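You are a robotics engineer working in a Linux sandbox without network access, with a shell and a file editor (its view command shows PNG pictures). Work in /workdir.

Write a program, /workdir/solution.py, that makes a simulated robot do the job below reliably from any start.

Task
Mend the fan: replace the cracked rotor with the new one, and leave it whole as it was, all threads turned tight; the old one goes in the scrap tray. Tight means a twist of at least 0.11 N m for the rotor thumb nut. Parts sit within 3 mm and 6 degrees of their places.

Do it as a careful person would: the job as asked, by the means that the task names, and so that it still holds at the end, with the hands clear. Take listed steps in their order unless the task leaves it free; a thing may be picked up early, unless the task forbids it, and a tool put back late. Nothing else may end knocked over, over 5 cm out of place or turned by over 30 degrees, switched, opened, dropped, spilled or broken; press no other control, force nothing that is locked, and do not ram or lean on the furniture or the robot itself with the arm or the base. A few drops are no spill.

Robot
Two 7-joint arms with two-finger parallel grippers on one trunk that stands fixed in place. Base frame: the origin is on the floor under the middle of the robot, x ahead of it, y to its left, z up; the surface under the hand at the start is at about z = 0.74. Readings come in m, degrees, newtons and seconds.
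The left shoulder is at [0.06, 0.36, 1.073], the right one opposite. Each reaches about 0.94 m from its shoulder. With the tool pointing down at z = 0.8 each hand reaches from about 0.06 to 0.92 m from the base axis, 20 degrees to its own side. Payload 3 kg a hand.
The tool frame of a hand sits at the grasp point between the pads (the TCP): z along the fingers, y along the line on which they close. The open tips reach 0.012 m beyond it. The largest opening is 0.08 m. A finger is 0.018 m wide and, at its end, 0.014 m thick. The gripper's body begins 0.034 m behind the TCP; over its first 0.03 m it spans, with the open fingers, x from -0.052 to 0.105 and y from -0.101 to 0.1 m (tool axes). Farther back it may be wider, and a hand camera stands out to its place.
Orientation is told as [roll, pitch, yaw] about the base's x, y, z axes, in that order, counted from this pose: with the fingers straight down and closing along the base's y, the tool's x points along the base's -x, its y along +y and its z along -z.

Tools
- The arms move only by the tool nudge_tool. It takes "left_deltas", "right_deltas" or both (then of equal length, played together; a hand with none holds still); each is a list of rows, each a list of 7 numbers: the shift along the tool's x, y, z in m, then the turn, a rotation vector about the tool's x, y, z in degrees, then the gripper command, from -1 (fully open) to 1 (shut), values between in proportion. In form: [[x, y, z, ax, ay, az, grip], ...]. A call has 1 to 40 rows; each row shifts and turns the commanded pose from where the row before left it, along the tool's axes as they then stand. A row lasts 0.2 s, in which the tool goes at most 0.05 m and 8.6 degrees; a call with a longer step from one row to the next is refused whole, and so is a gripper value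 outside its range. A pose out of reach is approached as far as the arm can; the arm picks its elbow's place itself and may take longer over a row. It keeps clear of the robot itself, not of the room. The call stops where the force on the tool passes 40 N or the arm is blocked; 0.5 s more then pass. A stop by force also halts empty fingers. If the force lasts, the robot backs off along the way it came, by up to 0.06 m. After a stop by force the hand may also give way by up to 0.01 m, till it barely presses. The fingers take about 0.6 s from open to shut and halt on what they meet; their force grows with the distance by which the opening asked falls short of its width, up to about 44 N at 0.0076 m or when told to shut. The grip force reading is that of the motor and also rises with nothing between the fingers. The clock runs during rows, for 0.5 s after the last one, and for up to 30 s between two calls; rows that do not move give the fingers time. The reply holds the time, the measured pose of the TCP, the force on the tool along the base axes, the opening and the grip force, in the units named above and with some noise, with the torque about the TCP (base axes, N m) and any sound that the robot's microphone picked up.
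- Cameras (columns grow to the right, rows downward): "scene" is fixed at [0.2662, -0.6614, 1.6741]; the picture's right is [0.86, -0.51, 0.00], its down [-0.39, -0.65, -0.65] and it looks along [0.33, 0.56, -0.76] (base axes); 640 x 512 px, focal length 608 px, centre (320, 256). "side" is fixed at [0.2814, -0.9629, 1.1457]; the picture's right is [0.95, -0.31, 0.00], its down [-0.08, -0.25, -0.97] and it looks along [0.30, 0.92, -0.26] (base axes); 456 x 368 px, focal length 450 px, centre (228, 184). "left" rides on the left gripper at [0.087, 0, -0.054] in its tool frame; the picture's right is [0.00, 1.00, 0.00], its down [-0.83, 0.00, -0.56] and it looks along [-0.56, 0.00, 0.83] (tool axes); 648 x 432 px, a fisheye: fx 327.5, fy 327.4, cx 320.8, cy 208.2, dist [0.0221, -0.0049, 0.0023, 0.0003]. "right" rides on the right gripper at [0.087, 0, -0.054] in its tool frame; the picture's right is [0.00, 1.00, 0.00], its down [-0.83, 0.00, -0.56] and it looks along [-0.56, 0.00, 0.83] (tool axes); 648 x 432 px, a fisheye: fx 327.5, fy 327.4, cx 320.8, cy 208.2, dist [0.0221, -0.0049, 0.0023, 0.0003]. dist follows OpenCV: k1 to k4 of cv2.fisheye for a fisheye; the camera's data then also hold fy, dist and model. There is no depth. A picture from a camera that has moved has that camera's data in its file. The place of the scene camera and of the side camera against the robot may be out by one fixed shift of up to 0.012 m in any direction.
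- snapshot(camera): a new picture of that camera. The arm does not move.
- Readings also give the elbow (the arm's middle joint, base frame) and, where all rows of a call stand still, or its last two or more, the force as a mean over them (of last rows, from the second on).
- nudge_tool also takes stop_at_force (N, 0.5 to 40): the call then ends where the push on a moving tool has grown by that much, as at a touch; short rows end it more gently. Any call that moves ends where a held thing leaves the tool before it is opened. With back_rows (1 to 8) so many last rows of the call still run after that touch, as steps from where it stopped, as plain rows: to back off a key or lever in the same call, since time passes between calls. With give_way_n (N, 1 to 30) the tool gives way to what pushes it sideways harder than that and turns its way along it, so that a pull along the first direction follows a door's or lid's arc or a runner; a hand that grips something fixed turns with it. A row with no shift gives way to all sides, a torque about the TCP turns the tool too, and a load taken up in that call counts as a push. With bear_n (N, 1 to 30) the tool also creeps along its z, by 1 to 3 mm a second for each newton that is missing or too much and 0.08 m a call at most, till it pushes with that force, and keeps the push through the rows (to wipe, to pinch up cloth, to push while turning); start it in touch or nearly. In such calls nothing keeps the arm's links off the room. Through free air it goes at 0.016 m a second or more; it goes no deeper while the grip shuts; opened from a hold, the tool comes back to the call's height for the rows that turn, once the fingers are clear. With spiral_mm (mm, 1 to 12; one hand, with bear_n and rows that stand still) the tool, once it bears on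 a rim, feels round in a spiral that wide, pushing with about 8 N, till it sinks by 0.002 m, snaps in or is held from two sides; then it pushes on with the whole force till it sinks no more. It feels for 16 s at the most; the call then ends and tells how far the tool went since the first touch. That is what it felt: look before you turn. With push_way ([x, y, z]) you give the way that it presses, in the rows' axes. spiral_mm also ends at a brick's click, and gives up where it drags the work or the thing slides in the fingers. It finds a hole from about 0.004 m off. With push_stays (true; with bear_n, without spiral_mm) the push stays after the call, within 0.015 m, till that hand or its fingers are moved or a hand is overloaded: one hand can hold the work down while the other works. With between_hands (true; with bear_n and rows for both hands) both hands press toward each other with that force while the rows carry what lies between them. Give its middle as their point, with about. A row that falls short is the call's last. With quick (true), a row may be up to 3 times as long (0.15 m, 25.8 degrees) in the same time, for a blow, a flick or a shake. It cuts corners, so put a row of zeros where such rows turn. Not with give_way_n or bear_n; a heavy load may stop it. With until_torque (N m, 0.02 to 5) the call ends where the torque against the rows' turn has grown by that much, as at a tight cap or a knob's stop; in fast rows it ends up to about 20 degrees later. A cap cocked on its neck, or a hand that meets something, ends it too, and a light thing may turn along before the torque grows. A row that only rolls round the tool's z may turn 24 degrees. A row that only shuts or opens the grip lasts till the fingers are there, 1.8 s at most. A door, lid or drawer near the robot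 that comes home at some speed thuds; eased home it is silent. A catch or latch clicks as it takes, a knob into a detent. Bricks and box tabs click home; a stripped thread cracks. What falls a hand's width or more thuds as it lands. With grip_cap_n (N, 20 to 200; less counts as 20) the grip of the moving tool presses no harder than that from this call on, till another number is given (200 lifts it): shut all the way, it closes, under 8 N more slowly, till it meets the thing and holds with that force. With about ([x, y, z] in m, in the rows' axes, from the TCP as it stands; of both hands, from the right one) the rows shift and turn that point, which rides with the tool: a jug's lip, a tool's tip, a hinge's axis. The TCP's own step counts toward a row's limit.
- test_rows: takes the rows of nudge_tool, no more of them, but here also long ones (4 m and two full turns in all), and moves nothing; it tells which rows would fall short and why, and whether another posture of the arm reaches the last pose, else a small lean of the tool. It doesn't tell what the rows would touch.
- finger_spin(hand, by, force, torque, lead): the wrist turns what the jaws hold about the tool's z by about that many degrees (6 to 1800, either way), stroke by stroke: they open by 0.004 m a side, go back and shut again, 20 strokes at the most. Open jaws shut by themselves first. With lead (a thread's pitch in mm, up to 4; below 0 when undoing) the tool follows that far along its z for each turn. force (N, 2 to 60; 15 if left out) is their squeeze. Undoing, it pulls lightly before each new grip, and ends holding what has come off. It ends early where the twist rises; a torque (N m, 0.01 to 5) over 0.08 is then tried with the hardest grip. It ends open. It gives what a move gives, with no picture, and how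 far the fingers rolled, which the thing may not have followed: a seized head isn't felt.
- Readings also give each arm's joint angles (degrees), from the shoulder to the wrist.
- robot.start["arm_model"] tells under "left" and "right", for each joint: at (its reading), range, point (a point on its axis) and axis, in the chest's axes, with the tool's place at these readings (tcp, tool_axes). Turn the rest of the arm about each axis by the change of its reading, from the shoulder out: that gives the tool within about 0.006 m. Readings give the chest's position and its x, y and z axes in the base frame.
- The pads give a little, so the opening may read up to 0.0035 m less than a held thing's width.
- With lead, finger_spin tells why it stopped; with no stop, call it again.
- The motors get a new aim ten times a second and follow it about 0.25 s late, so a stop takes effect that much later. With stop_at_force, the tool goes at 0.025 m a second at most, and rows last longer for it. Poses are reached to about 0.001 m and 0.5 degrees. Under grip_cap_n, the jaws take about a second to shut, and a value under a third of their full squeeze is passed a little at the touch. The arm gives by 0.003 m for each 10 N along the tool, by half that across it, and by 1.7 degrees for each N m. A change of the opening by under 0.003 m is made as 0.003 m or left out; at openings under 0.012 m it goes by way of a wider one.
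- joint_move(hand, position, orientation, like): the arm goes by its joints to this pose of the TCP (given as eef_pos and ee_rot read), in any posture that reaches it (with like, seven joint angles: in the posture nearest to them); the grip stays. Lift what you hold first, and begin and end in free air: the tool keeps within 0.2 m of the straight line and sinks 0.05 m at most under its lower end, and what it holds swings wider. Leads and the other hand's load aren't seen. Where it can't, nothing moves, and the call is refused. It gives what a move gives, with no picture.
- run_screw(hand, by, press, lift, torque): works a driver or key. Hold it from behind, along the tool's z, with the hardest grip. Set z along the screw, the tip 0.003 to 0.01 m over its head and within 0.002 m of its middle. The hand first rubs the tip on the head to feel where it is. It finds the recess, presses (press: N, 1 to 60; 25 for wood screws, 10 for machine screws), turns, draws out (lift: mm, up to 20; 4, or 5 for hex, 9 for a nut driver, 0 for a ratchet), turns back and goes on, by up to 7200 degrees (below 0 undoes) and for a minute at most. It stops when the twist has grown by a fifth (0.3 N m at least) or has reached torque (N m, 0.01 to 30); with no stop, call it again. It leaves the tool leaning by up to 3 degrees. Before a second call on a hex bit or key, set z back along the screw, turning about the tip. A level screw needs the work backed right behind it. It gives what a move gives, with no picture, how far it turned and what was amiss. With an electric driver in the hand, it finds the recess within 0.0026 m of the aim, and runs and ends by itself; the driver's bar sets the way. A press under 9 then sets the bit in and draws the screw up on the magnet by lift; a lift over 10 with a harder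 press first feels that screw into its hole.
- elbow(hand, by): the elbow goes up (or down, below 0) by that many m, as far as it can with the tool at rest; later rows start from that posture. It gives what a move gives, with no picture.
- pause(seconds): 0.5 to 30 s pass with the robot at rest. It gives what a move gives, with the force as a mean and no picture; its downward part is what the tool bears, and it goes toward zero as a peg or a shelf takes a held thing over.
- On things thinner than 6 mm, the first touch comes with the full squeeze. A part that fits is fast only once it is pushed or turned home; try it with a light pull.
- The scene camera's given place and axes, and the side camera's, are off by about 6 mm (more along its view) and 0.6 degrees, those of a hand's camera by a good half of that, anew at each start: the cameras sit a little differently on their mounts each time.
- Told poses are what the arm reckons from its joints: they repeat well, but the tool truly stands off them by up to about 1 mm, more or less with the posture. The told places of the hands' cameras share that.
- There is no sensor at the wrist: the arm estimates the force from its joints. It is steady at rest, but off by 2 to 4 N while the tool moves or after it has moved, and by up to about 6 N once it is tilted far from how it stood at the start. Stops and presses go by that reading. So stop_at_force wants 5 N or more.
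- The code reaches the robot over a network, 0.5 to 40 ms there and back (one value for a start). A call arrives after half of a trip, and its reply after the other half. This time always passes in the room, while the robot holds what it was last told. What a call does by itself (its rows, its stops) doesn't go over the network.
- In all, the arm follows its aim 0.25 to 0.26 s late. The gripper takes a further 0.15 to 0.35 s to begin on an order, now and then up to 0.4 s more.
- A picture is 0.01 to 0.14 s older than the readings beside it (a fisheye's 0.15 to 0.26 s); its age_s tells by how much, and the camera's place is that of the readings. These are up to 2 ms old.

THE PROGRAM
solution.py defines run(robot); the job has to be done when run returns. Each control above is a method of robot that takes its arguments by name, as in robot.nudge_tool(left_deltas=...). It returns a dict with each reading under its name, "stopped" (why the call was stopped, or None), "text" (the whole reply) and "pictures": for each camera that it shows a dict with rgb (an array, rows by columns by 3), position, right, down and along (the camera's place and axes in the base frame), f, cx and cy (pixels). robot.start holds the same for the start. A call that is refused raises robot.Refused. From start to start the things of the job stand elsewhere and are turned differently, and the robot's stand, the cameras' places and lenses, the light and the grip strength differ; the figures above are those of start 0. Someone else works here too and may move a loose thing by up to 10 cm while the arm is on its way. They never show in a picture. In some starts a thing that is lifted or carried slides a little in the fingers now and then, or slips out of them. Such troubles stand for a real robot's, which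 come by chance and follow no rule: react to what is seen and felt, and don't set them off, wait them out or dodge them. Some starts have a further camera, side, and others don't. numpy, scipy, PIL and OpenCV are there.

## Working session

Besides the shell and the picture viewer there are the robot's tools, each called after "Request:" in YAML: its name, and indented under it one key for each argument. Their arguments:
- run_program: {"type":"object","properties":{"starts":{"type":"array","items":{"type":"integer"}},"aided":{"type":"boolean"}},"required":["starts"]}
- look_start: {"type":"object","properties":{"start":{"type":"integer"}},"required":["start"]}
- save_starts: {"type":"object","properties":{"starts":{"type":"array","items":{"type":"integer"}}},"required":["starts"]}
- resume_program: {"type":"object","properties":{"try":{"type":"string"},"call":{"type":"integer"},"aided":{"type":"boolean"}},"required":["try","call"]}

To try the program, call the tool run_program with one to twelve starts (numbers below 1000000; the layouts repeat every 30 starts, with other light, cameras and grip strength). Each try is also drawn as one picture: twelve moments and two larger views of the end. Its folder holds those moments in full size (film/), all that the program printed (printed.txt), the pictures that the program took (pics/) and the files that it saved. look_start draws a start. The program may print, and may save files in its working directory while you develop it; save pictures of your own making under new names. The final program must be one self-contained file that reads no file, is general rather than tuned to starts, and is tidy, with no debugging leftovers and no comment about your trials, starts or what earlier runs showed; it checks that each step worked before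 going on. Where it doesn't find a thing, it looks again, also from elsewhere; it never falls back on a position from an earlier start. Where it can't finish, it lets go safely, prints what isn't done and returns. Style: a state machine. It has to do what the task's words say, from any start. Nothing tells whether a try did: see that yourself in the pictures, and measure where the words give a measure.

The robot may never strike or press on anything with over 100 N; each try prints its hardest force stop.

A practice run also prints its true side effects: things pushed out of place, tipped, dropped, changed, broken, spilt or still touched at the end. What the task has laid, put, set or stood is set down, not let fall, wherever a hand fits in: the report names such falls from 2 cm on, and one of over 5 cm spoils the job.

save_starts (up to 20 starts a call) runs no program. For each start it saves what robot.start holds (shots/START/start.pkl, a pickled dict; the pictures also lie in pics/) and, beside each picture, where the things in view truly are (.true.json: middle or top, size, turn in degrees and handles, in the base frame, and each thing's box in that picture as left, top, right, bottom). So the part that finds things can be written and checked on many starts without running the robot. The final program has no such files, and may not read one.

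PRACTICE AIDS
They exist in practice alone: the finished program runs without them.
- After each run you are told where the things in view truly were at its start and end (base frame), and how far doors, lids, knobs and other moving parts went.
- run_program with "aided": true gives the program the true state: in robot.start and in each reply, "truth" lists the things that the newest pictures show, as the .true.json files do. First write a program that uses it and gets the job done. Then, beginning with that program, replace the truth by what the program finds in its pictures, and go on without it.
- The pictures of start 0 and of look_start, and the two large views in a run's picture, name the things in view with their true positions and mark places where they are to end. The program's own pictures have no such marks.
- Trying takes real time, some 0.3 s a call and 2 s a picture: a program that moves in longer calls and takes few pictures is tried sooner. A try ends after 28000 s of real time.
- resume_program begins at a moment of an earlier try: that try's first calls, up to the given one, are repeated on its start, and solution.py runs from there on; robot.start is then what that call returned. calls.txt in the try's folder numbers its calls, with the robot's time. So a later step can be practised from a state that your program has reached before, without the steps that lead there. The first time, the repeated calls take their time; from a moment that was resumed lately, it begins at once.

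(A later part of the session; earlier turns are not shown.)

```bash
cd /workdir && cat src/p6_job.py
```

```text
# ---------------------------------------------------------------- the state machine

class State(Enum):
    SURVEY = "look the table over"
    PULL_CLIPS = "pull the clips off"
    LIFT_GUARD = "lift the guard off"
    UNDO_NUT = "undo the thumb nut"
    SCRAP_ROTOR = "lay the cracked rotor in the scrap tray"
    FIT_ROTOR = "put the new rotor on"
    FIT_NUT = "screw the thumb nut on"
    TIGHTEN_NUT = "tighten the thumb nut"
    FIT_GUARD = "put the guard on"
    FIT_CLIPS = "push the clips on"
    CHECK = "check the work"
    RECOVER = "put things in order"
    FINISH = "take the hands away"


TRIES = 5  # of one step


class Job(Fitter):
    """Has one method for each state. Each checks its work, and raises Trouble if that isn't right."""

    def __init__(self, robot):
        super().__init__(robot)
        self.todo = [state for state in State if state not in (State.RECOVER, State.FINISH)]
        self.snapped = []  # clips that are home again
        self.in_work = []  # the parts whose places are in doubt if there is trouble

    def run(self):
        state, failures = State.SURVEY, Counter()
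        while state is not State.FINISH:
            try:
                getattr(self, state.name.lower())()
                if state in self.todo:
                    self.todo.remove(state)
                self.in_work = []
                state = self.todo[0] if self.todo else State.FINISH
            except Trouble as trouble:
                print(f"Trouble trying to {state.value}: {trouble}.")
                failures[self.todo[0]] += 1
                state = State.RECOVER if failures[self.todo[0]] < TRIES else State.FINISH
        self.finish()

    def survey(self):
        self.find_fan()
        views = list(self.tour(self.hands[::-1], stops=2))
        for hand in self.hands:
            self.calibrate(hand)
        for thing in (self.new, self.tray):
            thing.pose, _ = best(found for view in views for found in self.anywhere(view, thing))
            thing.hand = self.hands[0]
            if not thing.pose:
                self.locate(thing)
            thing.hand = min(self.hands, key=lambda hand: gap(hand.shoulder, thing.pose.p))
            self.bench.account_for(thing)
        self.old.hand = self.tray.hand
        self.guard.hand = self.nut.hand = self.other(self.tray.hand)

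    def remove(self, part):
        if part.seated:
            self.in_work = [part]
            self.take_off(part)
            self.put_aside(part.hand)
            self.let_go_of_fan(self.other(part.hand))

    def pull_clips(self):
        for clip in self.clips:
            self.remove(clip)

    def lift_guard(self):
        self.remove(self.guard)

    def undo_nut(self):
        self.remove(self.nut)

    def scrap_rotor(self):
        hand, tray = self.old.hand, self.tray
        self.locate(tray)
        self.in_work = [self.old]
        self.take(self.old)
        for _ in range(3):
            before = tray.pose
            tray.pose = self.nearby(self.look(hand, upright(before.p, TABLE + 0.22)), tray, before) or before
            if tray.pose is not before and gap(tray.pose.p, before.p) < 0.01:
                break
        else:
            raise Trouble("the scrap tray can't be measured")
        self.travel(hand, self.hover(hand, upright(tray.pose.p, TABLE + self.old.grasp)))
        self.regard(hand)
        if not self.set_down(hand, TABLE + TRAY_FLOOR) or not self.rotor_is_scrapped():
            raise Trouble("the cracked rotor doesn't lie in the tray")

    def rotor_is_scrapped(self):
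        self.locate(self.tray)
        floor = upright(self.tray.pose.p, TABLE + TRAY_FLOOR, self.old.pose.yaw)
        pose = self.nearby(self.look(self.tray.hand), self.old, floor)
        self.old.pose = pose or self.old.pose
        return pose is not None and np.abs(self.tray.pose.inverse().place(pose.p)[:2]).max() < 0.03

    def fit_rotor(self):
        hand = self.new.hand
        self.in_work = [self.new]
        self.take(self.new)
        self.offer(hand)
        self.leave_on_fan(hand)
        self.check_seat(self.look(hand), self.new)

    def fit_nut(self):
        hand = self.nut.hand
        self.in_work = [self.nut]
        self.take(self.nut)
        self.offer(hand, rest=0.0075)
        height = self.nut.entry
        for _ in range(7):
            stopped = "rose to the torque" in self.spin_nut(hand, 720, torque=0.16)
            before, height = height, self.centre_on_nut(hand)
            if stopped and height < 0.002:
                return
            if height > before - 0.0003 and height > 0.002:
                break
        raise Trouble("the thumb nut doesn't run down its thread")

    def tighten_nut(self):
        """Turns the nut on till it drags the whole fan round on the table, which takes more twist than is asked."""
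        hand = self.nut.hand
        if gap(hand.pose.p, self.nut.pose.p) > 0.005 or hand.pose.p[2] > self.nut.pose.p[2] + 0.03:
            self.see_fan(hand)
            if not self.straddle(hand, self.nut, self.nut.pose.raised(self.nut.grasp)):
                raise Trouble("the thumb nut can't be gripped")
        for _ in range(4):
            self.centre_on_nut(hand)
            start = self.nut.pose.raised(self.nut.grasp)
            hand.settle(start * upright((0, 0), 0, 16))
            hand.jaws(0)
            self.fan_stays(self.look(hand))
            yaw = self.fan.pose.yaw
            for _ in range(10):
                hand.move(hand.pose * upright((0, 0), 0, -4))
                if self.fan_stays(self.look(hand)) and wrap(yaw - self.fan.pose.yaw) > 1:
                    self.withdraw(hand)
                    return
            hand.let_go()
        raise Trouble("the thumb nut doesn't get tight")

    def fit_guard(self):
        hand = self.guard.hand
        self.in_work = [self.guard]
        self.take(self.guard)
        self.offer(hand)
        self.leave_on_fan(hand)
        self.check_seat(self.look(hand), self.guard)

    def fit_clips(self):
        for clip in self.clips:
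            if clip not in self.snapped:
                self.fit_clip(clip, clip.hand, self.other(clip.hand))
                self.snapped.append(clip)

    def fit_clip(self, clip, hand, holder):
        self.in_work = [clip]
        self.take(clip)
        self.travel(hand, self.beside_pin(clip))
        if holder.opening:
            self.steady(holder)
        hand.sounds.clear()
        self.offer(hand)
        for _ in range(24):
            if "snap" not in hand.sounds and hand.push < 36:
                hand.rise(-0.0015)
        self.leave_on_fan(hand)
        view = self.look(hand)
        hand.move(self.beside_pin(clip))
        self.withdraw(holder)
        if "snap" not in hand.sounds:
            raise Trouble(f"the {clip.name} hasn't snapped home")
        self.check_seat(view, clip)

    def check_seat(self, view, part):
        seat = self.fan.pose * part.seat
        guess, swing = (part.pose, (1, 1, 5)) if part.period else (seat, (0, 0, 0))
        pose, support = fit(part.shape, guess, [view], (0.001, 0.001, 0.002), swing)
        if support < part.least or not self.sits(part, pose):
            raise Trouble(f"the {part.name} doesn't sit right")
        part.pose = pose if part is self.new else seat

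    def check(self):
        view = self.see_fan(self.guard.hand)
        self.check_seat(view, self.guard)
        for clip in self.clips:
            try:
                self.check_seat(view, clip)
            except Trouble:
                self.in_work = [clip]
                self.snapped.remove(clip)
                self.todo.insert(0, State.FIT_CLIPS)
                raise
        if not self.rotor_is_scrapped():
            self.todo.insert(0, State.SCRAP_ROTOR)
            raise Trouble("the cracked rotor is no longer in the tray")

    def back_off(self, hand):
        """Takes a load straight up off the fan, and a clip out beside it."""
        if hand.lost_load:
            level = RIM if gap(hand.pose.p, self.fan.pose.p) < self.fan.radius + hand.load.radius else TABLE
            hand.load.pose = upright(hand.pose.p, level, (hand.pose * hand.held).yaw)
            if hand.load not in self.in_work:
                self.in_work.insert(0, hand.load)
            hand.load = None
            hand.jaws(0.05)
        elif hand.load and gap(hand.pose.p, self.fan.pose.p) < self.fan.radius:
            self.lift_clear(hand)
            if hand.load in self.clips:
                hand.move(self.beside_pin(hand.load))

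    def let_go_of_fan(self, hand):
        if hand.holds_fan:
            self.withdraw(hand)

    def unload(self, hand):
        if hand.lost_load:
            self.back_off(hand)
        elif hand.load:
            self.put_aside(hand)

    def ways_to_free_hands(self):
        return [partial(step, hand) for step in (self.back_off, self.let_go_of_fan, self.unload) for hand in self.hands]

    def recover(self):
        """Empties the hands, finds the parts that were in work, and stands up those that have fallen."""
        self.hands[0].call("pause", seconds=0.5)
        for step in self.ways_to_free_hands():
            step()
        for hand in self.hands:
            if hand.pose.p[2] < RIM + 0.07:
                hand.rise(0.05)
        for part in self.in_work:
            self.make_ready(part)
        if State.FIT_ROTOR not in self.todo and not self.new.seated:
            self.todo.insert(0, State.FIT_ROTOR)

    def retire(self, hand):
        """Parks a hand; a load for which no place was found is first stood on whatever lies under it."""
        if hand.load:
            hand.feel(hand.pose.at_height(TABLE))
            self.withdraw(hand)
        self.park(hand)

    def finish(self):
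        for step in self.ways_to_free_hands() + [partial(self.retire, hand) for hand in self.hands]:
            try:
                step()
            except Trouble as trouble:
                print(f"Trouble trying to {State.FINISH.value}: {trouble}.")
        if self.todo:
            print("Not done: " + "; ".join(state.value for state in self.todo) + ".")
        else:
            print("The fan is mended.")


def run(robot):
    Job(robot).run()
```

```bash
cd /workdir && cat src/p0_head.py src/p3_hand.py src/p4_bench.py
```

```text
"""Mends the table fan.

A state machine takes the fan apart (clips, guard, thumb nut, cracked rotor), lays the cracked rotor in the
scrap tray and builds the fan up again with the new one. Every place comes from the hands' cameras: the
outlines of the parts are fitted to the edges in their pictures. Units are m, degrees and newtons.
"""
import copy
import itertools
import math
import re
from collections import Counter
from contextlib import suppress
from dataclasses import dataclass, field, replace
from enum import Enum
from functools import partial

import cv2
import numpy as np
from scipy.spatial.transform import Rotation

TABLE = 0.74
# ---------------------------------------------------------------- arms

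WRIST = 0.207  # from the TCP up to the wrist
NEAREST, FARTHEST = 0.31, 0.8  # reach of the wrist from the shoulder
STIFFNESS = 3300  # N/m along the tool


def prism(profile, half):
    """Points on a piece of the hand, from its outline in x and z and half its width along y."""
    outline = np.vstack([profile, spread(np.array(profile), 20)])
    return [[x, y, z] for x, z in outline for y in np.linspace(-half, half, round(half / 0.007) + 1)]


BODY = np.vstack([prism([(-0.022, 0.034), (0.022, 0.034), (0.032, 0.1), (-0.032, 0.1)], 0.101),  # the gripper
                  prism([(0.03, 0.042), (0.054, 0.042), (0.054, 0.084), (0.03, 0.084)], 0.022),  # the box on it
                  prism([(-0.099, 0.049), (-0.03, 0.08), (-0.03, 0.1), (-0.114, 0.07)], 0.018),  # the camera
                  prism([(-0.08, 0.108), (0.05, 0.108), (0.05, 0.16), (-0.08, 0.16)], 0.09)])  # the last link


class Trouble(Exception):
    """A step did not go as it should."""


class Hand:
    """One arm. Its poses are those of the TCP, with z up the hand and x pointing away from its camera."""

    TOOL = np.diag([-1.0, 1.0, -1.0])

    def __init__(self, robot, name, readings):
        self.robot, self.name, self.readings = robot, name, readings
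        self.side = 1 if name == "left" else -1
        model = robot.start["arm_model"][name]
        self.shoulder = np.add(robot.start["chest position"], model["point"][0])
        self.roll_range = model["range"][6]
        self.posture = list(self.reading("joint angles"))
        self.camera = Camera()
        self.opening = 0.08  # what the next rows ask of the jaws
        self.load = self.held = None  # the part that it carries, and that part's pose in the hand
        self.sounds = set()

    def reading(self, key):
        return self.readings[f"{self.name}_{key}"]

    @property
    def pose(self):
        return Pose(self.reading("eef_pos"), turn(self.reading("ee_rot"), "xyz"))

    @property
    def width(self):
        return self.reading("gripper_width")

    @property
    def push(self):
        return self.reading("wrist_force")[2]

    @property
    def lost_load(self):
        return self.load is not None and self.width < 0.012

    @property
    def holds_fan(self):
        return not self.opening and not self.load

    @property
    def twisted(self):
        """Whether the upper arm or the forearm has rolled so far that joints will soon be at their ends."""
        joints = self.reading("joint angles")
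        return max(abs(joints[2]), abs(joints[4])) > 80

    def hull(self, opening=None):
        """Points on the gripper and on what it carries, or on the empty gripper with this opening."""
        half = (opening or self.opening or self.width) / 2
        fingers = [[x, side * (half + out), z] for x in (-0.009, 0.009) for side in (1, -1)
                   for out, z in ((0, -0.012), (0.014, -0.012), (0.018, -0.002), (0.022, 0.008), (0.027, 0.02))]
        load = [self.held.place(piece.points[::6]) for piece in self.load.shape] if self.load and not opening else []
        return np.vstack([BODY, fingers, *load])

    def depth(self, pose, opening=None):
        """How far the lowest point of that hull lies under the TCP at a pose."""
        return -(self.hull(opening) @ pose.R[2]).min()

    def forearm(self, pose):
        """Points along the middle of the wrist and of the lower forearm, with the hand at a pose."""
        wrist = pose.place([0, 0, WRIST])
        back = unit((self.shoulder - wrist) * [1, 1, 0])
        return wrist + np.outer([0, 0.05, 0.1, 0.16, 0.22], back) + np.outer([0, 0, 0, 0.04, 0.09], [0, 0, 1])

    def bearing(self, place):
        return math.degrees(math.atan2(place[1] - self.shoulder[1], place[0] - self.shoulder[0]))

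    def roll(self, pose, near=None):
        """About what the last joint reads at a pose."""
        near = np.mean(self.roll_range) if near is None else near
        return near + wrap(self.side * (pose.yaw - self.bearing(pose.p)) - near)

    def reaches(self, pose):
        return (NEAREST < np.linalg.norm(pose.place([0, 0, WRIST]) - self.shoulder) < FARTHEST
                and self.roll_range[0] + 20 < self.roll(pose) < self.roll_range[1] - 20)

    def ceiling(self, pose):
        """How high the hand can rise from a pose."""
        wrist = pose.place([0, 0, WRIST]) - self.shoulder
        return pose.p[2] - wrist[2] + math.sqrt(max(FARTHEST ** 2 - wrist[:2] @ wrist[:2], 0))

    def way(self, start, goal, step=0.03):
        """Poses along the straight way from one to another; the wrist rolls round the side that it can."""
        now = self.roll(start, self.reading("joint angles")[6])
        spin = self.side * (self.roll(goal) - now) + wrap(self.bearing(goal.p) - self.bearing(start.p))
        if abs(wrap(spin)) < 15:
            spin = wrap(spin)
        lean = Rotation.from_matrix(start.R.T @ turn(-spin) @ goal.R).as_rotvec(degrees=True)
        count = math.ceil(max(1, np.linalg.norm(goal.p - start.p) / step, (abs(spin) + np.linalg.norm(lean)) / 8))
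        return [Pose(start.p + share * (goal.p - start.p),
                     turn(share * spin) @ start.R @ Rotation.from_rotvec(share * lean, degrees=True).as_matrix())
                for share in np.linspace(0, 1, count + 1)]

    def rows(self, poses):
        steps = [a.inverse() * b for a, b in zip(poses, poses[1:])]
        return [[*(self.TOOL @ step.p).tolist(),
                 *(self.TOOL @ Rotation.from_matrix(step.R).as_rotvec(degrees=True)).tolist(),
                 1 - 2 * self.opening / 0.08] for step in steps]

    def rest(self, count):
        return self.rows([Pose([0, 0, 0])] * (count + 1))

    def call(self, control, **arguments):
        try:
            reply = getattr(self.robot, control)(**arguments)
        except self.robot.Refused as refusal:
            raise Trouble(f"{control} was refused: {refusal}") from refusal
        self.readings.update(reply)
        for sounds in re.findall(r"heard: (.*)", reply["text"]):
            self.sounds.update(re.findall(r"\w+", sounds))
        return reply

    def can_go(self, hover, pose):
        """Asks the robot whether the arm gets to a pose by way of another over it."""
        rows = self.rows(self.way(self.pose, hover.raised(0.05), 0.1)[:-1:2] + [hover.raised(0.05), hover, pose])
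        return "fall short" not in self.call("test_rows", **{f"{self.name}_deltas": rows})["text"]

    def play(self, rows, **options):
        """Plays rows and tells whether one of the options ended them; any other stop is trouble."""
        for first in range(0, len(rows), 40):
            reply = self.call("nudge_tool", **{f"{self.name}_deltas": rows[first:first + 40]}, **options)
            stop = reply["stopped"] or ""
            if self.lost_load or "left the tool" in stop:
                raise Trouble(f"the {self.name} hand has lost its hold")
            if "out of reach" in reply["text"]:
                raise Trouble(f"the {self.name} hand fell short")
            if stop and (not options or "its limit" in stop):
                raise Trouble(f"the {self.name} hand was stopped: {stop}")
            if stop:
                return True
        return False

    def move(self, goal, step=0.03):
        self.play(self.rows(self.way(self.pose, goal, step)))

    def rise(self, by, step=0.015):
        self.move(self.pose.raised(by), step)

    def misses(self, goal, shift=0.0006, swing=0.4):
        miss = self.pose.inverse() * goal
        return np.linalg.norm(miss.p) > shift or miss.tilt > swing or abs(miss.yaw) > swing

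    def settle(self, goal):
        """Moves to a pose nearby and takes out what the arm misses it by."""
        for _ in range(3):
            if self.misses(goal):
                self.move(goal, 0.01)

    def feel(self, goal):
        """Moves slowly toward a pose and tells whether it met something on the way."""
        return self.play(self.rows(self.way(self.pose, goal, 0.004)), stop_at_force=6)

    def wriggle(self):
        """Turns the load clockwise under a light push, so that its bore finds the shaft."""
        self.play(self.rows(self.way(self.pose, self.pose * upright((0, 0), 0, -80))) + self.rest(4), bear_n=8)
        self.ease()

    def raise_elbow(self):
        """Brings back an elbow that has swung aside, where it could meet the other arm or the things."""
        out = unit((self.pose.place([0, 0, WRIST]) - self.shoulder)[:2])
        elbow = self.reading("elbow") - self.shoulder
        if abs(out[0] * elbow[1] - out[1] * elbow[0]) > 0.09:
            self.call("elbow", hand=self.name, by=0.3)

    def untwist(self, home):
        """Goes up, and on by its joints to a pose in free air and its first posture; failing that, from that pose."""
        for pose in (self.pose.at_height(home.p[2]), home):
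            with suppress(Trouble):
                self.move(pose)
            with suppress(Trouble):
                self.raise_elbow()
                self.call("joint_move", hand=self.name, position=home.p.tolist(), orientation=[0, 0, 0],
                          like=self.posture)
                break
        self.play(self.rest(1))

    def jaws(self, opening):
        self.opening = opening
        self.play(self.rest(1))

    def take(self, part):
        """Notes that the shut jaws carry a part from now on."""
        self.load, self.held = part, self.pose.inverse() * part.pose
        if part.period:
            self.held = part.turned_toward(self.held, 0)
        elif abs(self.held.R[1, 2]) < 0.4:
            lean = 0 if self.held.tilt < 10 else lean_of(self.held)
            self.held = leaning(self.held.place(part.middle), 0, lean) * Pose(-part.middle)
        part.seated, part.tried = False, []

    def ease(self):
        """Takes off the push that the arm still bears down with."""
        self.play(self.rest(2))
        for _ in range(4):
            if self.push > 6:
                self.rise((self.push - 2) / STIFFNESS, 0.004)

    def let_go(self):
        self.ease()
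        if self.load:
            self.load.pose = self.pose * self.held
        self.load = None
        self.jaws(min(self.width + PLAY, 0.08))

    def look(self):
        self.play(self.rest(2))
        return View(self.call("snapshot", camera=self.name)["pictures"][self.name], self.camera)
# ---------------------------------------------------------------- the table

TALL = TABLE + 0.27  # how high a thing that isn't known may stand
CELL = 0.01
X, Y = np.mgrid[0.1:1.3:CELL, -0.9:0.9:CELL]


def distance(cells):
    """How far each of these cells lies from the nearest that isn't one of them."""
    return CELL * cv2.distanceTransform(cells.astype(np.uint8), cv2.DIST_L2, 5)


class Bench:
    """What is known of the table: how far it reaches, where it is bare, and which things stand on it."""

    def __init__(self, things):
        self.things = things
        self.seen = np.zeros(X.shape, np.uint8)
        self.inland = np.zeros(X.shape)  # each cell's distance from the table's edge
        self.clear = np.zeros(X.shape)  # its distance from what isn't known; below 0 inside that

    def learn(self, view):
        bare = np.nan_to_num(view.share("wood", np.dstack([X, Y, np.full_like(X, TABLE)]))) > 0.5
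        self.note(cv2.morphologyEx(bare.astype(np.uint8), cv2.MORPH_OPEN, disc(1)))

    def account_for(self, thing):
        """Counts the patch that a thing hides as seen."""
        self.note(np.hypot(X - thing.pose.p[0], Y - thing.pose.p[1]) < thing.radius + 0.02)

    def note(self, patch):
        self.seen |= patch
        known = cv2.morphologyEx(self.seen, cv2.MORPH_CLOSE, disc(3))
        rims, _ = cv2.findContours(cv2.morphologyEx(known, cv2.MORPH_OPEN, disc(3)), cv2.RETR_EXTERNAL,
                                   cv2.CHAIN_APPROX_SIMPLE)
        if rims:
            top = cv2.fillConvexPoly(0 * known, cv2.convexHull(max(rims, key=cv2.contourArea)), 1)
            widths = known.sum(1)
            known |= X < X[widths > widths.max() / 2].min() + 0.04
            self.inland, self.clear = distance(top), distance(known) - distance(1 - known)

    @staticmethod
    def cell(places):
        index = np.round((np.asarray(places)[..., :2] - [X[0, 0], Y[0, 0]]) / CELL).astype(int)
        return tuple(np.moveaxis(np.clip(index, 0, np.array(X.shape) - 1), -1, 0))

    def blocks(self, without):
        """The cylinders of all things: x, y and z of the middle, radius and half the height."""
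        return np.array([[*thing.pose.place([x, y, (low + high) / 2]), radius, (high - low) / 2]
                         for thing in self.things if thing.pose and thing not in without
                         for x, y, radius, low, high in thing.blocks]).reshape(-1, 5).T

    def bears(self, place):
        return self.inland[self.cell(place)] > 0

    def clearance(self, points, without, girth=0.0, rising=False):
        """How near balls round these points come, as they are or rising from there, to a thing.

        The fringe of what isn't known may as well be air, so it counts for less.
        """
        x, y, z, radius, half = self.blocks(without)
        beside = np.hypot(points[:, :1] - x, points[:, 1:2] - y) - radius
        over = (points[:, 2:] - z if rising else np.abs(points[:, 2:] - z)) - half
        unknown = np.maximum(self.clear[self.cell(points)] - CELL, points[:, 2] - TALL).min() - girth
        return min(np.maximum(beside, over).min(initial=1) - girth, unknown / 8 if -0.035 < unknown < 0 else unknown)

    def room(self, without):
        """How much bare table there is round each cell."""
        x, y, _, radius, _ = self.blocks(without)
        beside = np.hypot(X[..., None] - x, Y[..., None] - y) - radius
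        return np.min([self.inland, self.clear, beside.min(-1)], 0)
```

```bash
cd /workdir && cat src/p2_parts.py; ls runs | tail -12; ls dev; cat dev/drop.py dev/drop_a.py dev/log.py
```

```text
# ---------------------------------------------------------------- the things of the job

PIN = 0.118  # from the fan's axis
RIM = TABLE + 0.143  # the level on which the guard lies, where the fan's own axes start
CAGE = RIM - 0.03  # the floor of the fan's open cage
SAFE = TABLE + 0.07  # nothing loose stands this high; below it the hands feel their way
TRAY_HALF, TRAY_FLOOR = 0.1, 0.004
PLAY = 0.022  # by which the open jaws are wider than a part


def in_cage(pose):
    return pose.p[2] > SAFE


@dataclass(eq=False)
class Part:
    """A thing of the job. Its own axes start in the middle of its foot."""

    name: str
    shape: list
    blocks: list  # upright cylinders that hold it: x, y, radius, low, high
    period: float = 0.0  # the turn after which it looks the same; 0 if it is round
    least: float = 0.35  # the share of its outline that must show
    grasp: float = 0.0  # height of the TCP over its foot
    width: float = 0.0  # opening of the jaws that hold it
    seat: Pose = None  # its place on the fan
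    entry: float = 0.0  # height over the seat at which it meets the shaft or pin
    seated: bool = True
    pose: Pose = None
    hand: object = None
    tried: list = field(default_factory=list)  # poses in which a hand has come for it since it was last held

    @property
    def radius(self):
        return max(math.hypot(x, y) + radius for x, y, radius, _, _ in self.blocks)

    @property
    def core(self):
        """Its radius without what sticks out."""
        return self.blocks[0][2]

    @property
    def middle(self):
        return np.array([0, 0, max(high for *_, high in self.blocks) / 2])

    @property
    def caged(self):
        """Whether it lies loose in the fan's cage, where there is little room."""
        return in_cage(self.pose) and not self.seated

    @property
    def opening(self):
        """Of the jaws that come round it."""
        return self.width + (0.013 if self.caged else PLAY)

    @property
    def handle(self):
        return np.array([0, 0, self.grasp - 0.01])

    def turned_toward(self, pose, yaw):
        """Of the poses that look the same as this one, that nearest to a yaw."""
        off = pose.yaw - yaw
        return pose * upright((0, 0), 0, (wrap(off, self.period) if self.period else 0) - off)

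    def on_table(self, pose):
        """The nearest pose in which it rests on the table: upright, on its side or on its head."""
        tilt = 90 * round(pose.tilt / 90)
        middle = [*pose.place(self.middle)[:2], TABLE + (self.width / 2 if tilt == 90 else self.middle[2])]
        tip = turn(pose.heading) @ turn(tilt - pose.tilt, "y") @ turn(-pose.heading)
        return Pose(middle, tip @ pose.R) * Pose(-self.middle)


KNOB = [drum("green", 0.0217, 0.0395, 0.0575, 0.001, 0.003, count=80)]
BLADE = np.array([[7.8, -17.4, 6.3], [16.6, -30.7, 7.3], [41.7, -56.2, 8.1], [41.5, -66.2, 6.7],
                  [29.3, -76.9, 4.3], [15.5, -80.9, 2.3], [0, -82.4, 0]]) / 1000


def tab(side, low, high):
    return Solid("pale", [[x, side * y, z] for x in (-0.012, 0.012) for y in (0.103, 0.13) for z in (low, high)], 70)


def make_fan():
    shape = [Hoop("pale", 0.1, -0.0025, 0.003), tab(1, -0.0045, 0), tab(-1, -0.0045, 0)]
    foot = [(0, 0, 0.076, -0.143, -0.133), (0, 0, 0.045, -0.143, -0.025), (0, 0, 0.011, -0.025, 0.024)]
    wall = [(x, y, 0.006, low, high) for radius, low, high in ((0.094, -0.03, -0.016), (0.101, -0.016, 0.001))
            for x, y, _ in circle(radius, count=64)]
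    cage = [(0, 0, 0.09, -0.04, -0.033), *wall]
    pins = [(0, PIN, 0.017, -0.005, 0.016), (0, -PIN, 0.017, -0.005, 0.016)]
    return Part("fan", shape, foot + cage + pins, period=180, least=0.15, seated=False)


def make_guard():
    shape = [Hoop("pale", 0.1, 0.0043, 0.003), tab(1, 0, 0.004), tab(-1, 0, 0.004)] + KNOB
    blocks = [(0, 0, 0.104, 0, 0.045), (0, 0, 0.022, 0, 0.058), (0, PIN, 0.017, 0, 0.004), (0, -PIN, 0.017, 0, 0.004)]
    return Part("guard", shape, blocks, period=180, least=0.25, grasp=0.059, width=0.042,
                seat=Pose([0, 0, 0]), entry=0.016)


def make_clip(hand):
    return Part(f"{hand.name} clip", [drum("red", 0.00873, 0, 0.02, 0.0024, 0.0011)], [(0, 0, 0.012, 0, 0.02)],
                grasp=0.016, width=0.017, seat=upright((0, hand.side * PIN), 0.004, -90 * hand.side), entry=0.012,
                hand=hand)


def make_nut():
    return Part("thumb nut", [drum("orange", 0.0142, 0, 0.0195, 0.003)], [(0, 0, 0.015, 0, 0.02)],
                grasp=0.016, width=0.027, seat=Pose([0, 0, 0.0115]), entry=0.0115)


def make_rotor(name, colour, seated):
    blade = [Sheet(colour, np.vstack([BLADE, BLADE[-2::-1] * [-1, 1, -1]]) + [0, 0, 0.012])]
    shape = [drum(colour, 0.0192, 0, 0.034)]
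    for yaw in (0, 120, 240):
        shape += placed(blade, upright((0, 0), 0, yaw))
    return Part(name, shape, [(0, 0, 0.083, 0, 0.021), (0, 0, 0.02, 0, 0.034)], period=120, least=0.2,
                grasp=0.0355, width=0.037, seat=Pose([0, 0, -0.023]), entry=0.046, seated=seated)


def make_tray():
    corners = np.array([[1, 1, 0], [-1, 1, 0], [-1, -1, 0], [1, -1, 0]])
    skin = [circle(0.0185, z) + corner * (half - 0.0185) for half, z in ((TRAY_HALF - 0.004, 0), (TRAY_HALF, 0.02))
            for corner in corners]
    wall = [(x, y, 0.006, 0, 0.022) for x, y, _ in spread(corners * (TRAY_HALF - 0.004), 48)]
    return Part("scrap tray", [Solid("grey", np.vstack(skin), 120)], wall + [(0, 0, TRAY_HALF, 0, 0)],
                period=90, least=0.15, seated=False)


# ---------------------------------------------------------------- finding things

GRAIN = 0.0025  # cell of the plan views in which things are looked for


def disc(radius):
    return cv2.getStructuringElement(cv2.MORPH_ELLIPSE, (2 * radius + 1, 2 * radius + 1))


def stencil(pieces, radius):
    """A filter that answers to the plan view of these pieces."""
    half = round(radius / GRAIN) + 8
    ink = np.zeros((2 * half + 1, 2 * half + 1), np.float32)
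    for piece in pieces:
        for loop, sign in piece.outline([0, 0, 10]):
            cv2.fillPoly(ink, [np.round(loop[:, 1::-1] / GRAIN + half).astype(np.int32)], float(sign > 0))
    halo = cv2.dilate(ink, disc(6)) - cv2.dilate(ink, disc(2))
    return ink / ink.sum() - halo / halo.sum()


def sightings(view, part, around, within):
    """Rough poses, the likeliest first, at which a picture may show a part standing about a pose."""
    span = np.arange(-within - part.radius, within + part.radius, GRAIN)
    x, y = np.meshgrid(span, span, indexing="ij")
    places = np.dstack([x, y, 0 * x]) + around.p
    yaws = around.yaw + (np.arange(-part.period / 2, part.period / 2, 4) if part.period else np.zeros(1))
    colours = {piece.colour for piece in part.shape}
    scores = np.zeros((len(yaws),) + x.shape, np.float32)
    for colour in colours:
        pieces = [piece for piece in part.shape if piece.colour == colour]
        level = np.mean([piece.points[:, 2].mean() for piece in pieces])
        plan = np.nan_to_num(view.share(colour, places + [0, 0, level])).astype(np.float32)
        kernel = stencil(pieces, part.radius)
        for score, yaw in zip(scores, yaws):
            turned = cv2.warpAffine(kernel, cv2.getRotationMatrix2D((len(kernel) // 2,) * 2, yaw, 1), kernel.shape)
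            score += cv2.filter2D(plan, -1, turned, borderType=cv2.BORDER_CONSTANT) / len(colours)
    score = scores.max(0) * (np.hypot(x, y) < within)
    poses = []
    while score.max() > 0.2 and len(poses) < 5:
        cell = np.unravel_index(score.argmax(), score.shape)
        poses.append(Pose(places[cell], turn(yaws[scores[:, cell[0], cell[1]].argmax()])))
        score[np.hypot(x - x[cell], y - y[cell]) < 0.03] = 0
    return poses


def likeness(part, views, places, turns):
    """How well pictures fit a part's colours, with its handle at many places and the part turned in as many ways."""
    score = 1.0
    for colour in {piece.colour for piece in part.shape}:
        pieces = [piece.points[::len(piece.points) // 37 + 1] for piece in part.shape if piece.colour == colour]
        skin, out = np.vstack(pieces) - part.handle, np.vstack([unit(points - points.mean(0)) for points in pieces])
        inside, outside = (places[:, None] + (skin + by * out) @ turns.inv().as_matrix() for by in (-0.0015, 0.005))
        shares = [np.nan_to_num(view.share(colour, inside) - 0.7 * view.share(colour, outside)) for view in views]
        score *= np.maximum(np.mean(shares, (0, 2)), 0)
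    return score


def hunches(part, views, around, may_be, count=10000, brood=2000):
    """Rough poses at which pictures may show a part that lies anyhow about a place: the fittest of a random search.

    Colour alone doesn't tell the axis of a round part, so that is given in many directions.
    """
    random = np.random.default_rng(0)
    span = 0.13 + part.radius / 2
    places = around.at_height(TABLE).p + random.uniform((-span, -span, 0), (span, span, 0.21), (count, 3))
    tilts = Rotation.from_rotvec(random.normal(0, (0.5, 0.5, 0) if part.period else 2, (count, 3)))
    turns = tilts * Rotation.from_euler("z", random.uniform(0, 2 * np.pi, (count, 1)))
    fittest = np.argsort(-likeness(part, views, places, turns) * may_be(places))
    for lines in [100] * 10 + [40] * 10 + [10] * 6:
        parents, firsts = np.repeat(fittest[:lines], brood // lines), np.arange(0, brood, brood // lines)
        change = random.normal(size=(brood, 6)) * 10 ** random.uniform(-1.2, 0, (brood, 6))
        change[firsts] = 0
        places = places[parents] + 0.012 * change[:, :3]
        turns = turns[parents] * Rotation.from_rotvec(0.8 * change[:, 3:])
        scores = likeness(part, views, places, turns) * may_be(places)
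        fittest = firsts + scores.reshape(lines, -1).argmax(1)
        fittest = fittest[np.argsort(-scores[fittest])]
    poses = [Pose(place, axes) * Pose(-part.handle) for place, axes in zip(places[fittest], turns[fittest].as_matrix())]
    if part.period:
        return poses
    leans = [(yaw, lean) for lean, step in ((0, 360), (30, 60), (60, 36), (90, 30)) for yaw in range(0, 360, step)]
    return [leaning(pose.place(part.middle), *lean) * Pose(-part.middle)
            for pose, lean in zip(itertools.cycle(poses), leans)]


def best(fits):
    return max(fits, key=lambda found: found[1], default=(None, 0.0))


def fit_resting(shape, guess, views):
    """Fits a shape that can only have slid or turned on what it rests on."""
    return fit(shape, guess, views, (0.008, 0.008, 0), (0, 0, 8))


def fit_held(part, tool, held, view):
    """Fits a part that may have slid down or twisted between the fingers."""
    yaws, swing = (range(-16, 17, 4), (1, 2, 5)) if part.period else ([0], (0, 0, 0))
    starts = [tool * upright((0, 0), -drop, yaw) * held for drop in (0, 0.005) for yaw in yaws]
    return best(fit(part.shape, start, [view], (0.0004, 0.0004, 0.004), swing, tool.R) for start in starts)


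def shows_bore(view, part, end):
    """Whether the end of a round part that lies at this pose shows a dark hole."""
    hole, rim = (sample(view.rgb, view.project(end.place(circle(radius, count=12)))).sum(1)
                 for radius in (0.0012, part.width / 2 - 0.002))
    return np.median(hole) < 0.65 * np.median(rim)


def right_way_up(part, pose, views):
    """Turns the pose of a round part end for end if its foot is not the end with the bore."""
    flip = Pose(2 * part.middle, turn(180, "y"))
    ends = [(view, end) for view in views for end in (pose, pose * flip)]
    view, foot = max(ends, key=lambda seen: unit(seen[1].p - seen[0].pose.p) @ seen[1].R[:, 2])
    return foot if shows_bore(view, part, foot) else foot * flip


def fit_fallen(part, guess, views):
    """Fits a part that may lie in any way, and rests it on the table if it lies that low."""
    for _ in range(2):
        guess, support = fit(part.shape, guess, views, (0.004, 0.004, 0.004), (10, 10, 10))
        guess = guess if part.period else right_way_up(part, guess, views)
    rested = part.on_table(guess)
    over = guess.place(part.middle)[2] - rested.place(part.middle)[2]
    if -0.008 < over < 0.0025 and (not part.period or guess.tilt < 2):
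        return fit_resting(part.shape, rested, views)[0], support
    return guess, support * (over > 0)
042_start16
042_start2
042_start3
042_start5
043_start12
043_start15
043_start22
043_start28
043_start29
043_start4
043_start6
043_start8
arms.py
arms2.py
arms3.py
cam.py
cases.py
data.py
drop.py
drop_a.py
drop_b.py
e1.py
e10.py
e11.py
e12.py
e2.py
e3.py
e4.py
e5.py
e6.py
e7.py
e8.py
e9.py
ed.py
f1.py
f2.py
f3.py
f4.py
f5.py
f6.py
feels.py
g1.py
g2.py
g3.py
g4.py
h.py
joints.py
lib0.py
log.py
lst.py
m.png
m2.png
m_left.png
m_scene.png
mont.py
rep.py
replay.py
seek0.py
slips.py
sum.py
t1.py
t2.py
tfall.py
tgrasp.py
tseek.py
tseek2.py
under.py
x_arms.py
x_stop.py

# ---- dev only: forced drops
import random as _random
_DROP=dict(rng=None,n=0)
_play=Hand.play
def _dropping(self,rows,**o):
    D=_DROP; job=D['job']
    if D['rng'] is None: D['rng']=_random.Random(repr(self.robot.start['left_joint angles'])+repr(self.robot.start['right_eef_pos'])+_SALT)
    if self.load and not o and D['n']<_MOST and D.get('calm',0)<=_LOG.t and len(rows)<=40:
        P=self.pose
        for i,r in enumerate(rows):
            step=np.linalg.norm(r[:3]); P=P.stepped(np.r_[Hand.TOOL@r[:3],np.radians(Hand.TOOL@r[3:6])],P.R)
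            near=gap(P.p,job.fan.pose.p); kind=self.load.name.split()[-1]
            if step>0.003 and P.p[2]>TABLE+0.04 and D['rng'].random()<_chance(kind,near,P.p[2],self.load.name):
                D['n']+=1; D['calm']=_LOG.t+_CALM
                cutrows=[list(x) for x in rows[:i+3]]
                for x in cutrows[i:]: x[6]=max(1-2*(self.width+0.02)/0.08,-1)
                self.call('nudge_tool',**{f'{self.name}_deltas':cutrows})
                self.call('nudge_tool',**{f'{self.name}_deltas':self.rest(1)})
                rep=_LOG.r.pause(seconds=1.5); _LOG.n+=1; _LOG.dump('pause',{},rep); self.load.pose=self.pose*self.held
                t=_true(self.load)
                msg=f'DROP {self.load.name} at r {near:.2f} z {P.p[2]:.2f} -> '+(f'{np.round(t[0],3).tolist()} r {gap(t[0],job.fan.pose.p):.2f} tilt {t[3]}' if t else 'unseen')
                _LOG.say('#',msg); _bi.print(msg)
                if self.lost_load: raise Trouble(f"the {self.name} hand has lost its hold")
                return False
    return _play(self,rows,**o)
Hand.play=_dropping
_init=Job.__init__
def _init2(self,robot): _init(self,robot); _DROP['job']=self
Job.__init__=_init2
TRIES=9
_SALT='a'; _MOST=5; _CALM=0
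def _chance(kind,near,z,name):
    return {'clip':0.012,'nut':0.09 if near<0.12 else 0.012,'guard':0.04 if 0.01<near<0.22 else 0.004,'rotor':0.04 if 0.01<near<0.2 else 0.004}[kind]

import json as _json, time as _time, traceback as _tb, builtins as _bi
class _Log:
    def __init__(s,r):
        s.r=r; s.start={k:v for k,v in r.start.items() if k!='truth'}; s.Refused=r.Refused; s.n=0; s.f=open('log.txt','w'); s.j=open('log.jsonl','w'); s.stack=[]; s.T={}; s.clips=[]; s.t=0; s.pics=0; s.dump('start',{},r.start)
    def dump(s,name,a,rep):
        d={k:v for k,v in rep.items() if k not in('pictures','text','arm_model')}; d.update(n=s.n,call=name,args=a,tag='snap '+'/'.join(s.stack))
        s.j.write(_json.dumps(d,default=lambda o:np.asarray(o).tolist())+'\n'); s.j.flush(); s.t=rep.get('time_s',s.t)
        for t in rep.get('truth') or []: s.T[t['name']]=t
        s.clips=[t for t in rep.get('truth') or [] if t['name']=='guard clip'] or s.clips
    def say(s,*a): _bi.print(*a,file=s.f); s.f.flush()
    def __getattr__(s,name):
        def call(**k):
            s.n+=1
            hs=[h for h in('left','right') if h+'_deltas' in k or k.get('hand')==h]
            a={x:(v if not x.endswith('deltas') else (len(v),np.round(np.sum(v,0)[:6],4).tolist(),round(v[-1][6],2))) for x,v in k.items()}
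            s.pics+=name=='snapshot'
            s.say('>',s.n,name[:5],*[f'{x[:5]}={v}' for x,v in a.items()],f'pic{s.pics}' if name=='snapshot' else '')
            rep=getattr(s.r,name)(**k)
            s.dump(name,a,rep)
            if name!='snapshot':
                for h in hs:
                    if h+'_eef_pos' in rep: s.say('>   t',rep['time_s'],h[0],rep[h+'_eef_pos'],rep[h+'_ee_rot'],'F',rep[h+'_wrist_force'],'Mz',rep[h+'_moment'][2],'w',rep[h+'_gripper_width'],'j7',rep[h+'_joint angles'][6])
                for l in rep['text'].split('\n'):
                    if not l.startswith(('left_','right_','chest','time_s','left joints','right joints','stops so','truth')): s.say('!',s.n,l[:230])
            return {k:v for k,v in rep.items() if k!='truth'}
        return call
def _true(part):
    name={'fan':'table fan','guard':'fan guard','thumb nut':'rotor thumb nut','scrap tray':'tfan scrap'}.get(part.name,part.name)
    t=min(_LOG.clips,key=lambda t:gap(t['centre'],part.pose.p),default=None) if 'clip' in name else _LOG.T.get(name)
    if t is None: return None
    c=np.array(t.get('centre',t.get('top')),float)
    if name.endswith(' rotor'): a=math.radians(t['yaw']); c[:2]-=0.0065*np.array([math.cos(a),math.sin(a)])
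    return c,(RIM if name=='table fan' else t.get('foot_top_z',[TABLE])[0]),t.get('yaw',0)+90,t.get('tilt',0)
def _s(o):
    if isinstance(o,Pose): return f'({o.p[0]:.4f} {o.p[1]:.4f} {o.p[2]:.4f} y{o.yaw:.1f} t{o.tilt:.1f})'
    if isinstance(o,(Part,Hand)): return o.name
    if isinstance(o,View): return 'view'
    if isinstance(o,(tuple,list)): return '['+' '.join(map(_s,o))+']'
    if isinstance(o,(float,np.floating)): return f'{o:.4f}'
    return str(o)[-60:].replace('\n','|')
def _err(part,pose=None):
    pose=pose or part.pose
    if pose is None: return ''
    t=_true(part) if part.pose else None
    if t is None: return _s(pose)
    c,z,yaw,tilt=t; m=pose.place(part.middle)
    return f'{_s(pose)} err {(m[0]-c[0])*1e3:.1f} {(m[1]-c[1])*1e3:.1f} {(pose.p[2]-z)*1e3:.1f}'+(f' y{wrap(pose.yaw-yaw,part.period):.1f}' if part.period else '')+(f' truetilt {tilt}' if tilt else '')
_SUP=[]
def _wrapf(name):
    f=globals()[name]
    def g(*a,**k):
        r=f(*a,**k); _SUP.append(r[1]); return r
    globals()[name]=g
_wrapf('fit')
def _wrap(cls,name):
    f=getattr(cls,name)
    def g(self,*a,**k):
        leaf=name in _LEAF; ind=' '*len(_LOG.stack); n0=len(_SUP)
        if not leaf: _LOG.say(f'#{ind}{name}',*map(_s,a),f'[call {_LOG.n} t {_LOG.t}]')
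        _LOG.stack.append(name)
        try: r=f(self,*a,**k)
        except Trouble as e: _LOG.say(f'#{ind}{name} TROUBLE {e}',f'sup {max(_SUP[n0:]):.2f}' if leaf and _SUP[n0:] else ''); raise
        finally: _LOG.stack.pop()
        x=''; parts=[p for p in a if isinstance(p,Part)]
        if name in('confirm','examine','find_on_fan','check_seat'): x=_err(parts[0])
        if name=='sits': x=_s((self.fan.pose*a[0].seat).inverse()*a[1])
        if name=='nearby' and r: x=_err(parts[0],r)
        if name in('calibrate','aim'): x=_err(self.fan)
        if name=='calibrate': x+=f' mount {np.round(a[0].camera.mount.p*1e3,1)}'
        if name=='centre_on_nut': x=_err(self.nut)
        if name=='regard': h=a[0]; h.load.pose=h.load.pose; P=h.pose*h.held; keep=h.load.pose; h.load.pose=P; x=f'held {np.round(h.held.p*1e3,1)} y{h.held.yaw:.1f} t{h.held.tilt:.1f} '+_err(h.load); h.load.pose=keep
        if leaf or x or r is not None: (name!='square_grasp' or 'choose_place' not in _LOG.stack) and _LOG.say(f'#{ind}{name}',*([p.name for p in parts] if leaf else []),'->','' if name in('nearby','regard') and r else _s(r),x,f'sup {max(_SUP[n0:]):.2f}' if _SUP[n0:] else '',f'pic{_LOG.pics}')
        return r
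    setattr(cls,name,g)
_LEAF={'square_grasp','confirm','nearby','regard','check_seat','anywhere','choose_grasp','choose_place','lower','centre_on_nut','spin_nut','aim','sits'}
for _c in(Fitter,Job):
    for _n,_f in list(vars(_c).items()):
        if callable(_f) and not _n.startswith('_') and _n not in('run','other','serves','clearance','cross','park','home','travel','hover','look','tour','fan_as_it_is','place_fan','fan_stays','viewpoints','may_be','grasps','free_places','over_seat','beside_pin','take','ways_to_free_hands','side_grasps','on_shaft','likely_places','make_out','gets_at','lift_clear','let_go_of_fan','unload','back_off'): _wrap(_c,_n)
_run=run
def run(robot):
    global _LOG
    _LOG=_Log(robot); t=_time.process_time()
    try: _run(_LOG)
    except Exception: _LOG.say(_tb.format_exc()); _bi.print('EXC',_tb.format_exc()[-600:])
    _bi.print(f'calls {_LOG.n} pics {_LOG.pics} t {_LOG.t} cpu {_time.process_time()-t:.0f}')
```

```bash
cd /workdir && cat runs/043_start6/printed.txt | cut -c1-200 | head -40; grep -n "DROP" runs/043_start6/log.txt | head; grep -n "^#" runs/043_start6/log.txt | awk -F: '$1>0' | grep -n -E "choose_grasp|pick_up|TROUBLE" | cut -c1-170 | tail -50
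```

```text
DROP guard at r 0.14 z 0.99 -> [0.496, 0.25, 0.851] r 0.15 tilt 44
Trouble trying to lift the guard off: the left hand has lost its hold.
DROP guard at r 0.28 z 1.06 -> [0.505, 0.361, 0.769] r 0.26 tilt 0
Trouble trying to put things in order: the left hand has lost its hold.
DROP thumb nut at r 0.06 z 0.95 -> [0.525, 0.165, 0.863] r 0.07 tilt 39
Trouble trying to undo the thumb nut: the left hand has lost its hold.
Trouble trying to put things in order: the thumb nut can't be stood up.
Trouble trying to put things in order: the thumb nut can't be stood up.
Trouble trying to put things in order: the left hand fell short.
Trouble trying to put things in order: the left hand fell short.
Trouble trying to put things in order: the left hand fell short.
Trouble trying to put things in order: the left hand fell short.
Trouble trying to put things in order: the left hand fell short.
Trouble trying to put things in order: the left hand fell short.
Not done: undo the thumb nut; lay the cracked rotor in the scrap tray; put the new rotor on; screw the thumb nut on; tighten the thumb nut; put the guard on; push the clips on; check the work.
calls 1003 pics 255 t 1962.1 cpu 343
378:# DROP guard at r 0.14 z 0.99 -> [0.496, 0.25, 0.851] r 0.15 tilt 44
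470:# DROP guard at r 0.28 z 1.06 -> [0.505, 0.361, 0.769] r 0.26 tilt 0
609:# DROP thumb nut at r 0.06 z 0.95 -> [0.525, 0.165, 0.863] r 0.07 tilt 39
279:1035:#  choose_grasp thumb nut -> [left (0.5282 0.1655 0.8695 y-99.1 t45.0)]   pic94
280:1036:#  pick_up left thumb nut (0.5282 0.1655 0.8695 y-99.1 t45.0) [call 416 t 871.6]
286:1057:#  pick_up -> False  sup 0.73 pic95
292:1080:#  choose_grasp thumb nut -> [left (0.5272 0.1661 0.8688 y-159.4 t0.0)]   pic98
293:1081:#  pick_up left thumb nut (0.5272 0.1661 0.8688 y-159.4 t0.0) [call 433 t 905.1]
299:1102:#  pick_up -> False  sup 0.60 pic99
305:1127:#  choose_grasp thumb nut -> [left (0.5275 0.1665 0.8683 y-159.6 t32.0)]   pic102
306:1128:#  pick_up left thumb nut (0.5275 0.1665 0.8683 y-159.6 t32.0) [call 451 t 942.6]
312:1141:#  pick_up -> False  sup 0.13 pic103
318:1164:#  choose_grasp thumb nut -> [left (0.5286 0.1663 0.8694 y-128.4 t0.0)]   pic106
319:1165:#  pick_up left thumb nut (0.5286 0.1663 0.8694 y-128.4 t0.0) [call 465 t 977.2]
325:1186:#  pick_up -> False  sup 0.72 pic107
331:1211:#  choose_grasp thumb nut -> [left (0.5273 0.1666 0.8686 y-129.5 t32.0)]   pic110
332:1212:#  pick_up left thumb nut (0.5273 0.1666 0.8686 y-129.5 t32.0) [call 483 t 1011.8]
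338:1233:#  pick_up -> False  sup 0.55 pic111
344:1256:#  choose_grasp thumb nut -> [left (0.5245 0.1674 0.8696 y22.7 t0.0)]   pic114
345:1257:#  pick_up left thumb nut (0.5245 0.1674 0.8696 y22.7 t0.0) [call 500 t 1047.6]
351:1278:#  pick_up -> False  sup 0.78 pic115
357:1303:#  choose_grasp thumb nut -> [left (0.5289 0.1669 0.8691 y-129.8 t45.0)]   pic118
358:1304:#  pick_up left thumb nut (0.5289 0.1669 0.8691 y-129.8 t45.0) [call 518 t 1074.7]
364:1325:#  pick_up -> False  sup 0.72 pic119
370:1350:#  choose_grasp thumb nut -> [left (0.5269 0.1673 0.8705 y18.1 t32.0)]   pic122
371:1351:#  pick_up left thumb nut (0.5269 0.1673 0.8705 y18.1 t32.0) [call 536 t 1111.6]
377:1372:#  pick_up -> False  sup 0.73 pic123
378:1373:# make_ready TROUBLE the thumb nut can't be stood up 
379:1374:#recover TROUBLE the thumb nut can't be stood up 
400:1499:#   examine TROUBLE the left hand fell short 
401:1500:#  locate TROUBLE the left hand fell short 
402:1501:# make_ready TROUBLE the left hand fell short 
403:1502:#recover TROUBLE the left hand fell short 
426:1658:#   examine TROUBLE the left hand fell short 
427:1659:#  locate TROUBLE the left hand fell short 
428:1660:# make_ready TROUBLE the left hand fell short 
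429:1661:#recover TROUBLE the left hand fell short 
454:1823:#   examine TROUBLE the left hand fell short 
455:1824:#  locate TROUBLE the left hand fell short 
456:1825:# make_ready TROUBLE the left hand fell short 
457:1826:#recover TROUBLE the left hand fell short 
482:1991:#   examine TROUBLE the left hand fell short 
483:1992:#  locate TROUBLE the left hand fell short 
484:1993:# make_ready TROUBLE the left hand fell short 
485:1994:#recover TROUBLE the left hand fell short 
510:2164:#   examine TROUBLE the left hand fell short 
511:2165:#  locate TROUBLE the left hand fell short 
512:2166:# make_ready TROUBLE the left hand fell short 
513:2167:#recover TROUBLE the left hand fell short 
538:2325:#   examine TROUBLE the left hand fell short 
539:2326:#  locate TROUBLE the left hand fell short 
540:2327:# make_ready TROUBLE the left hand fell short 
541:2328:#recover TROUBLE the left hand fell short 
```

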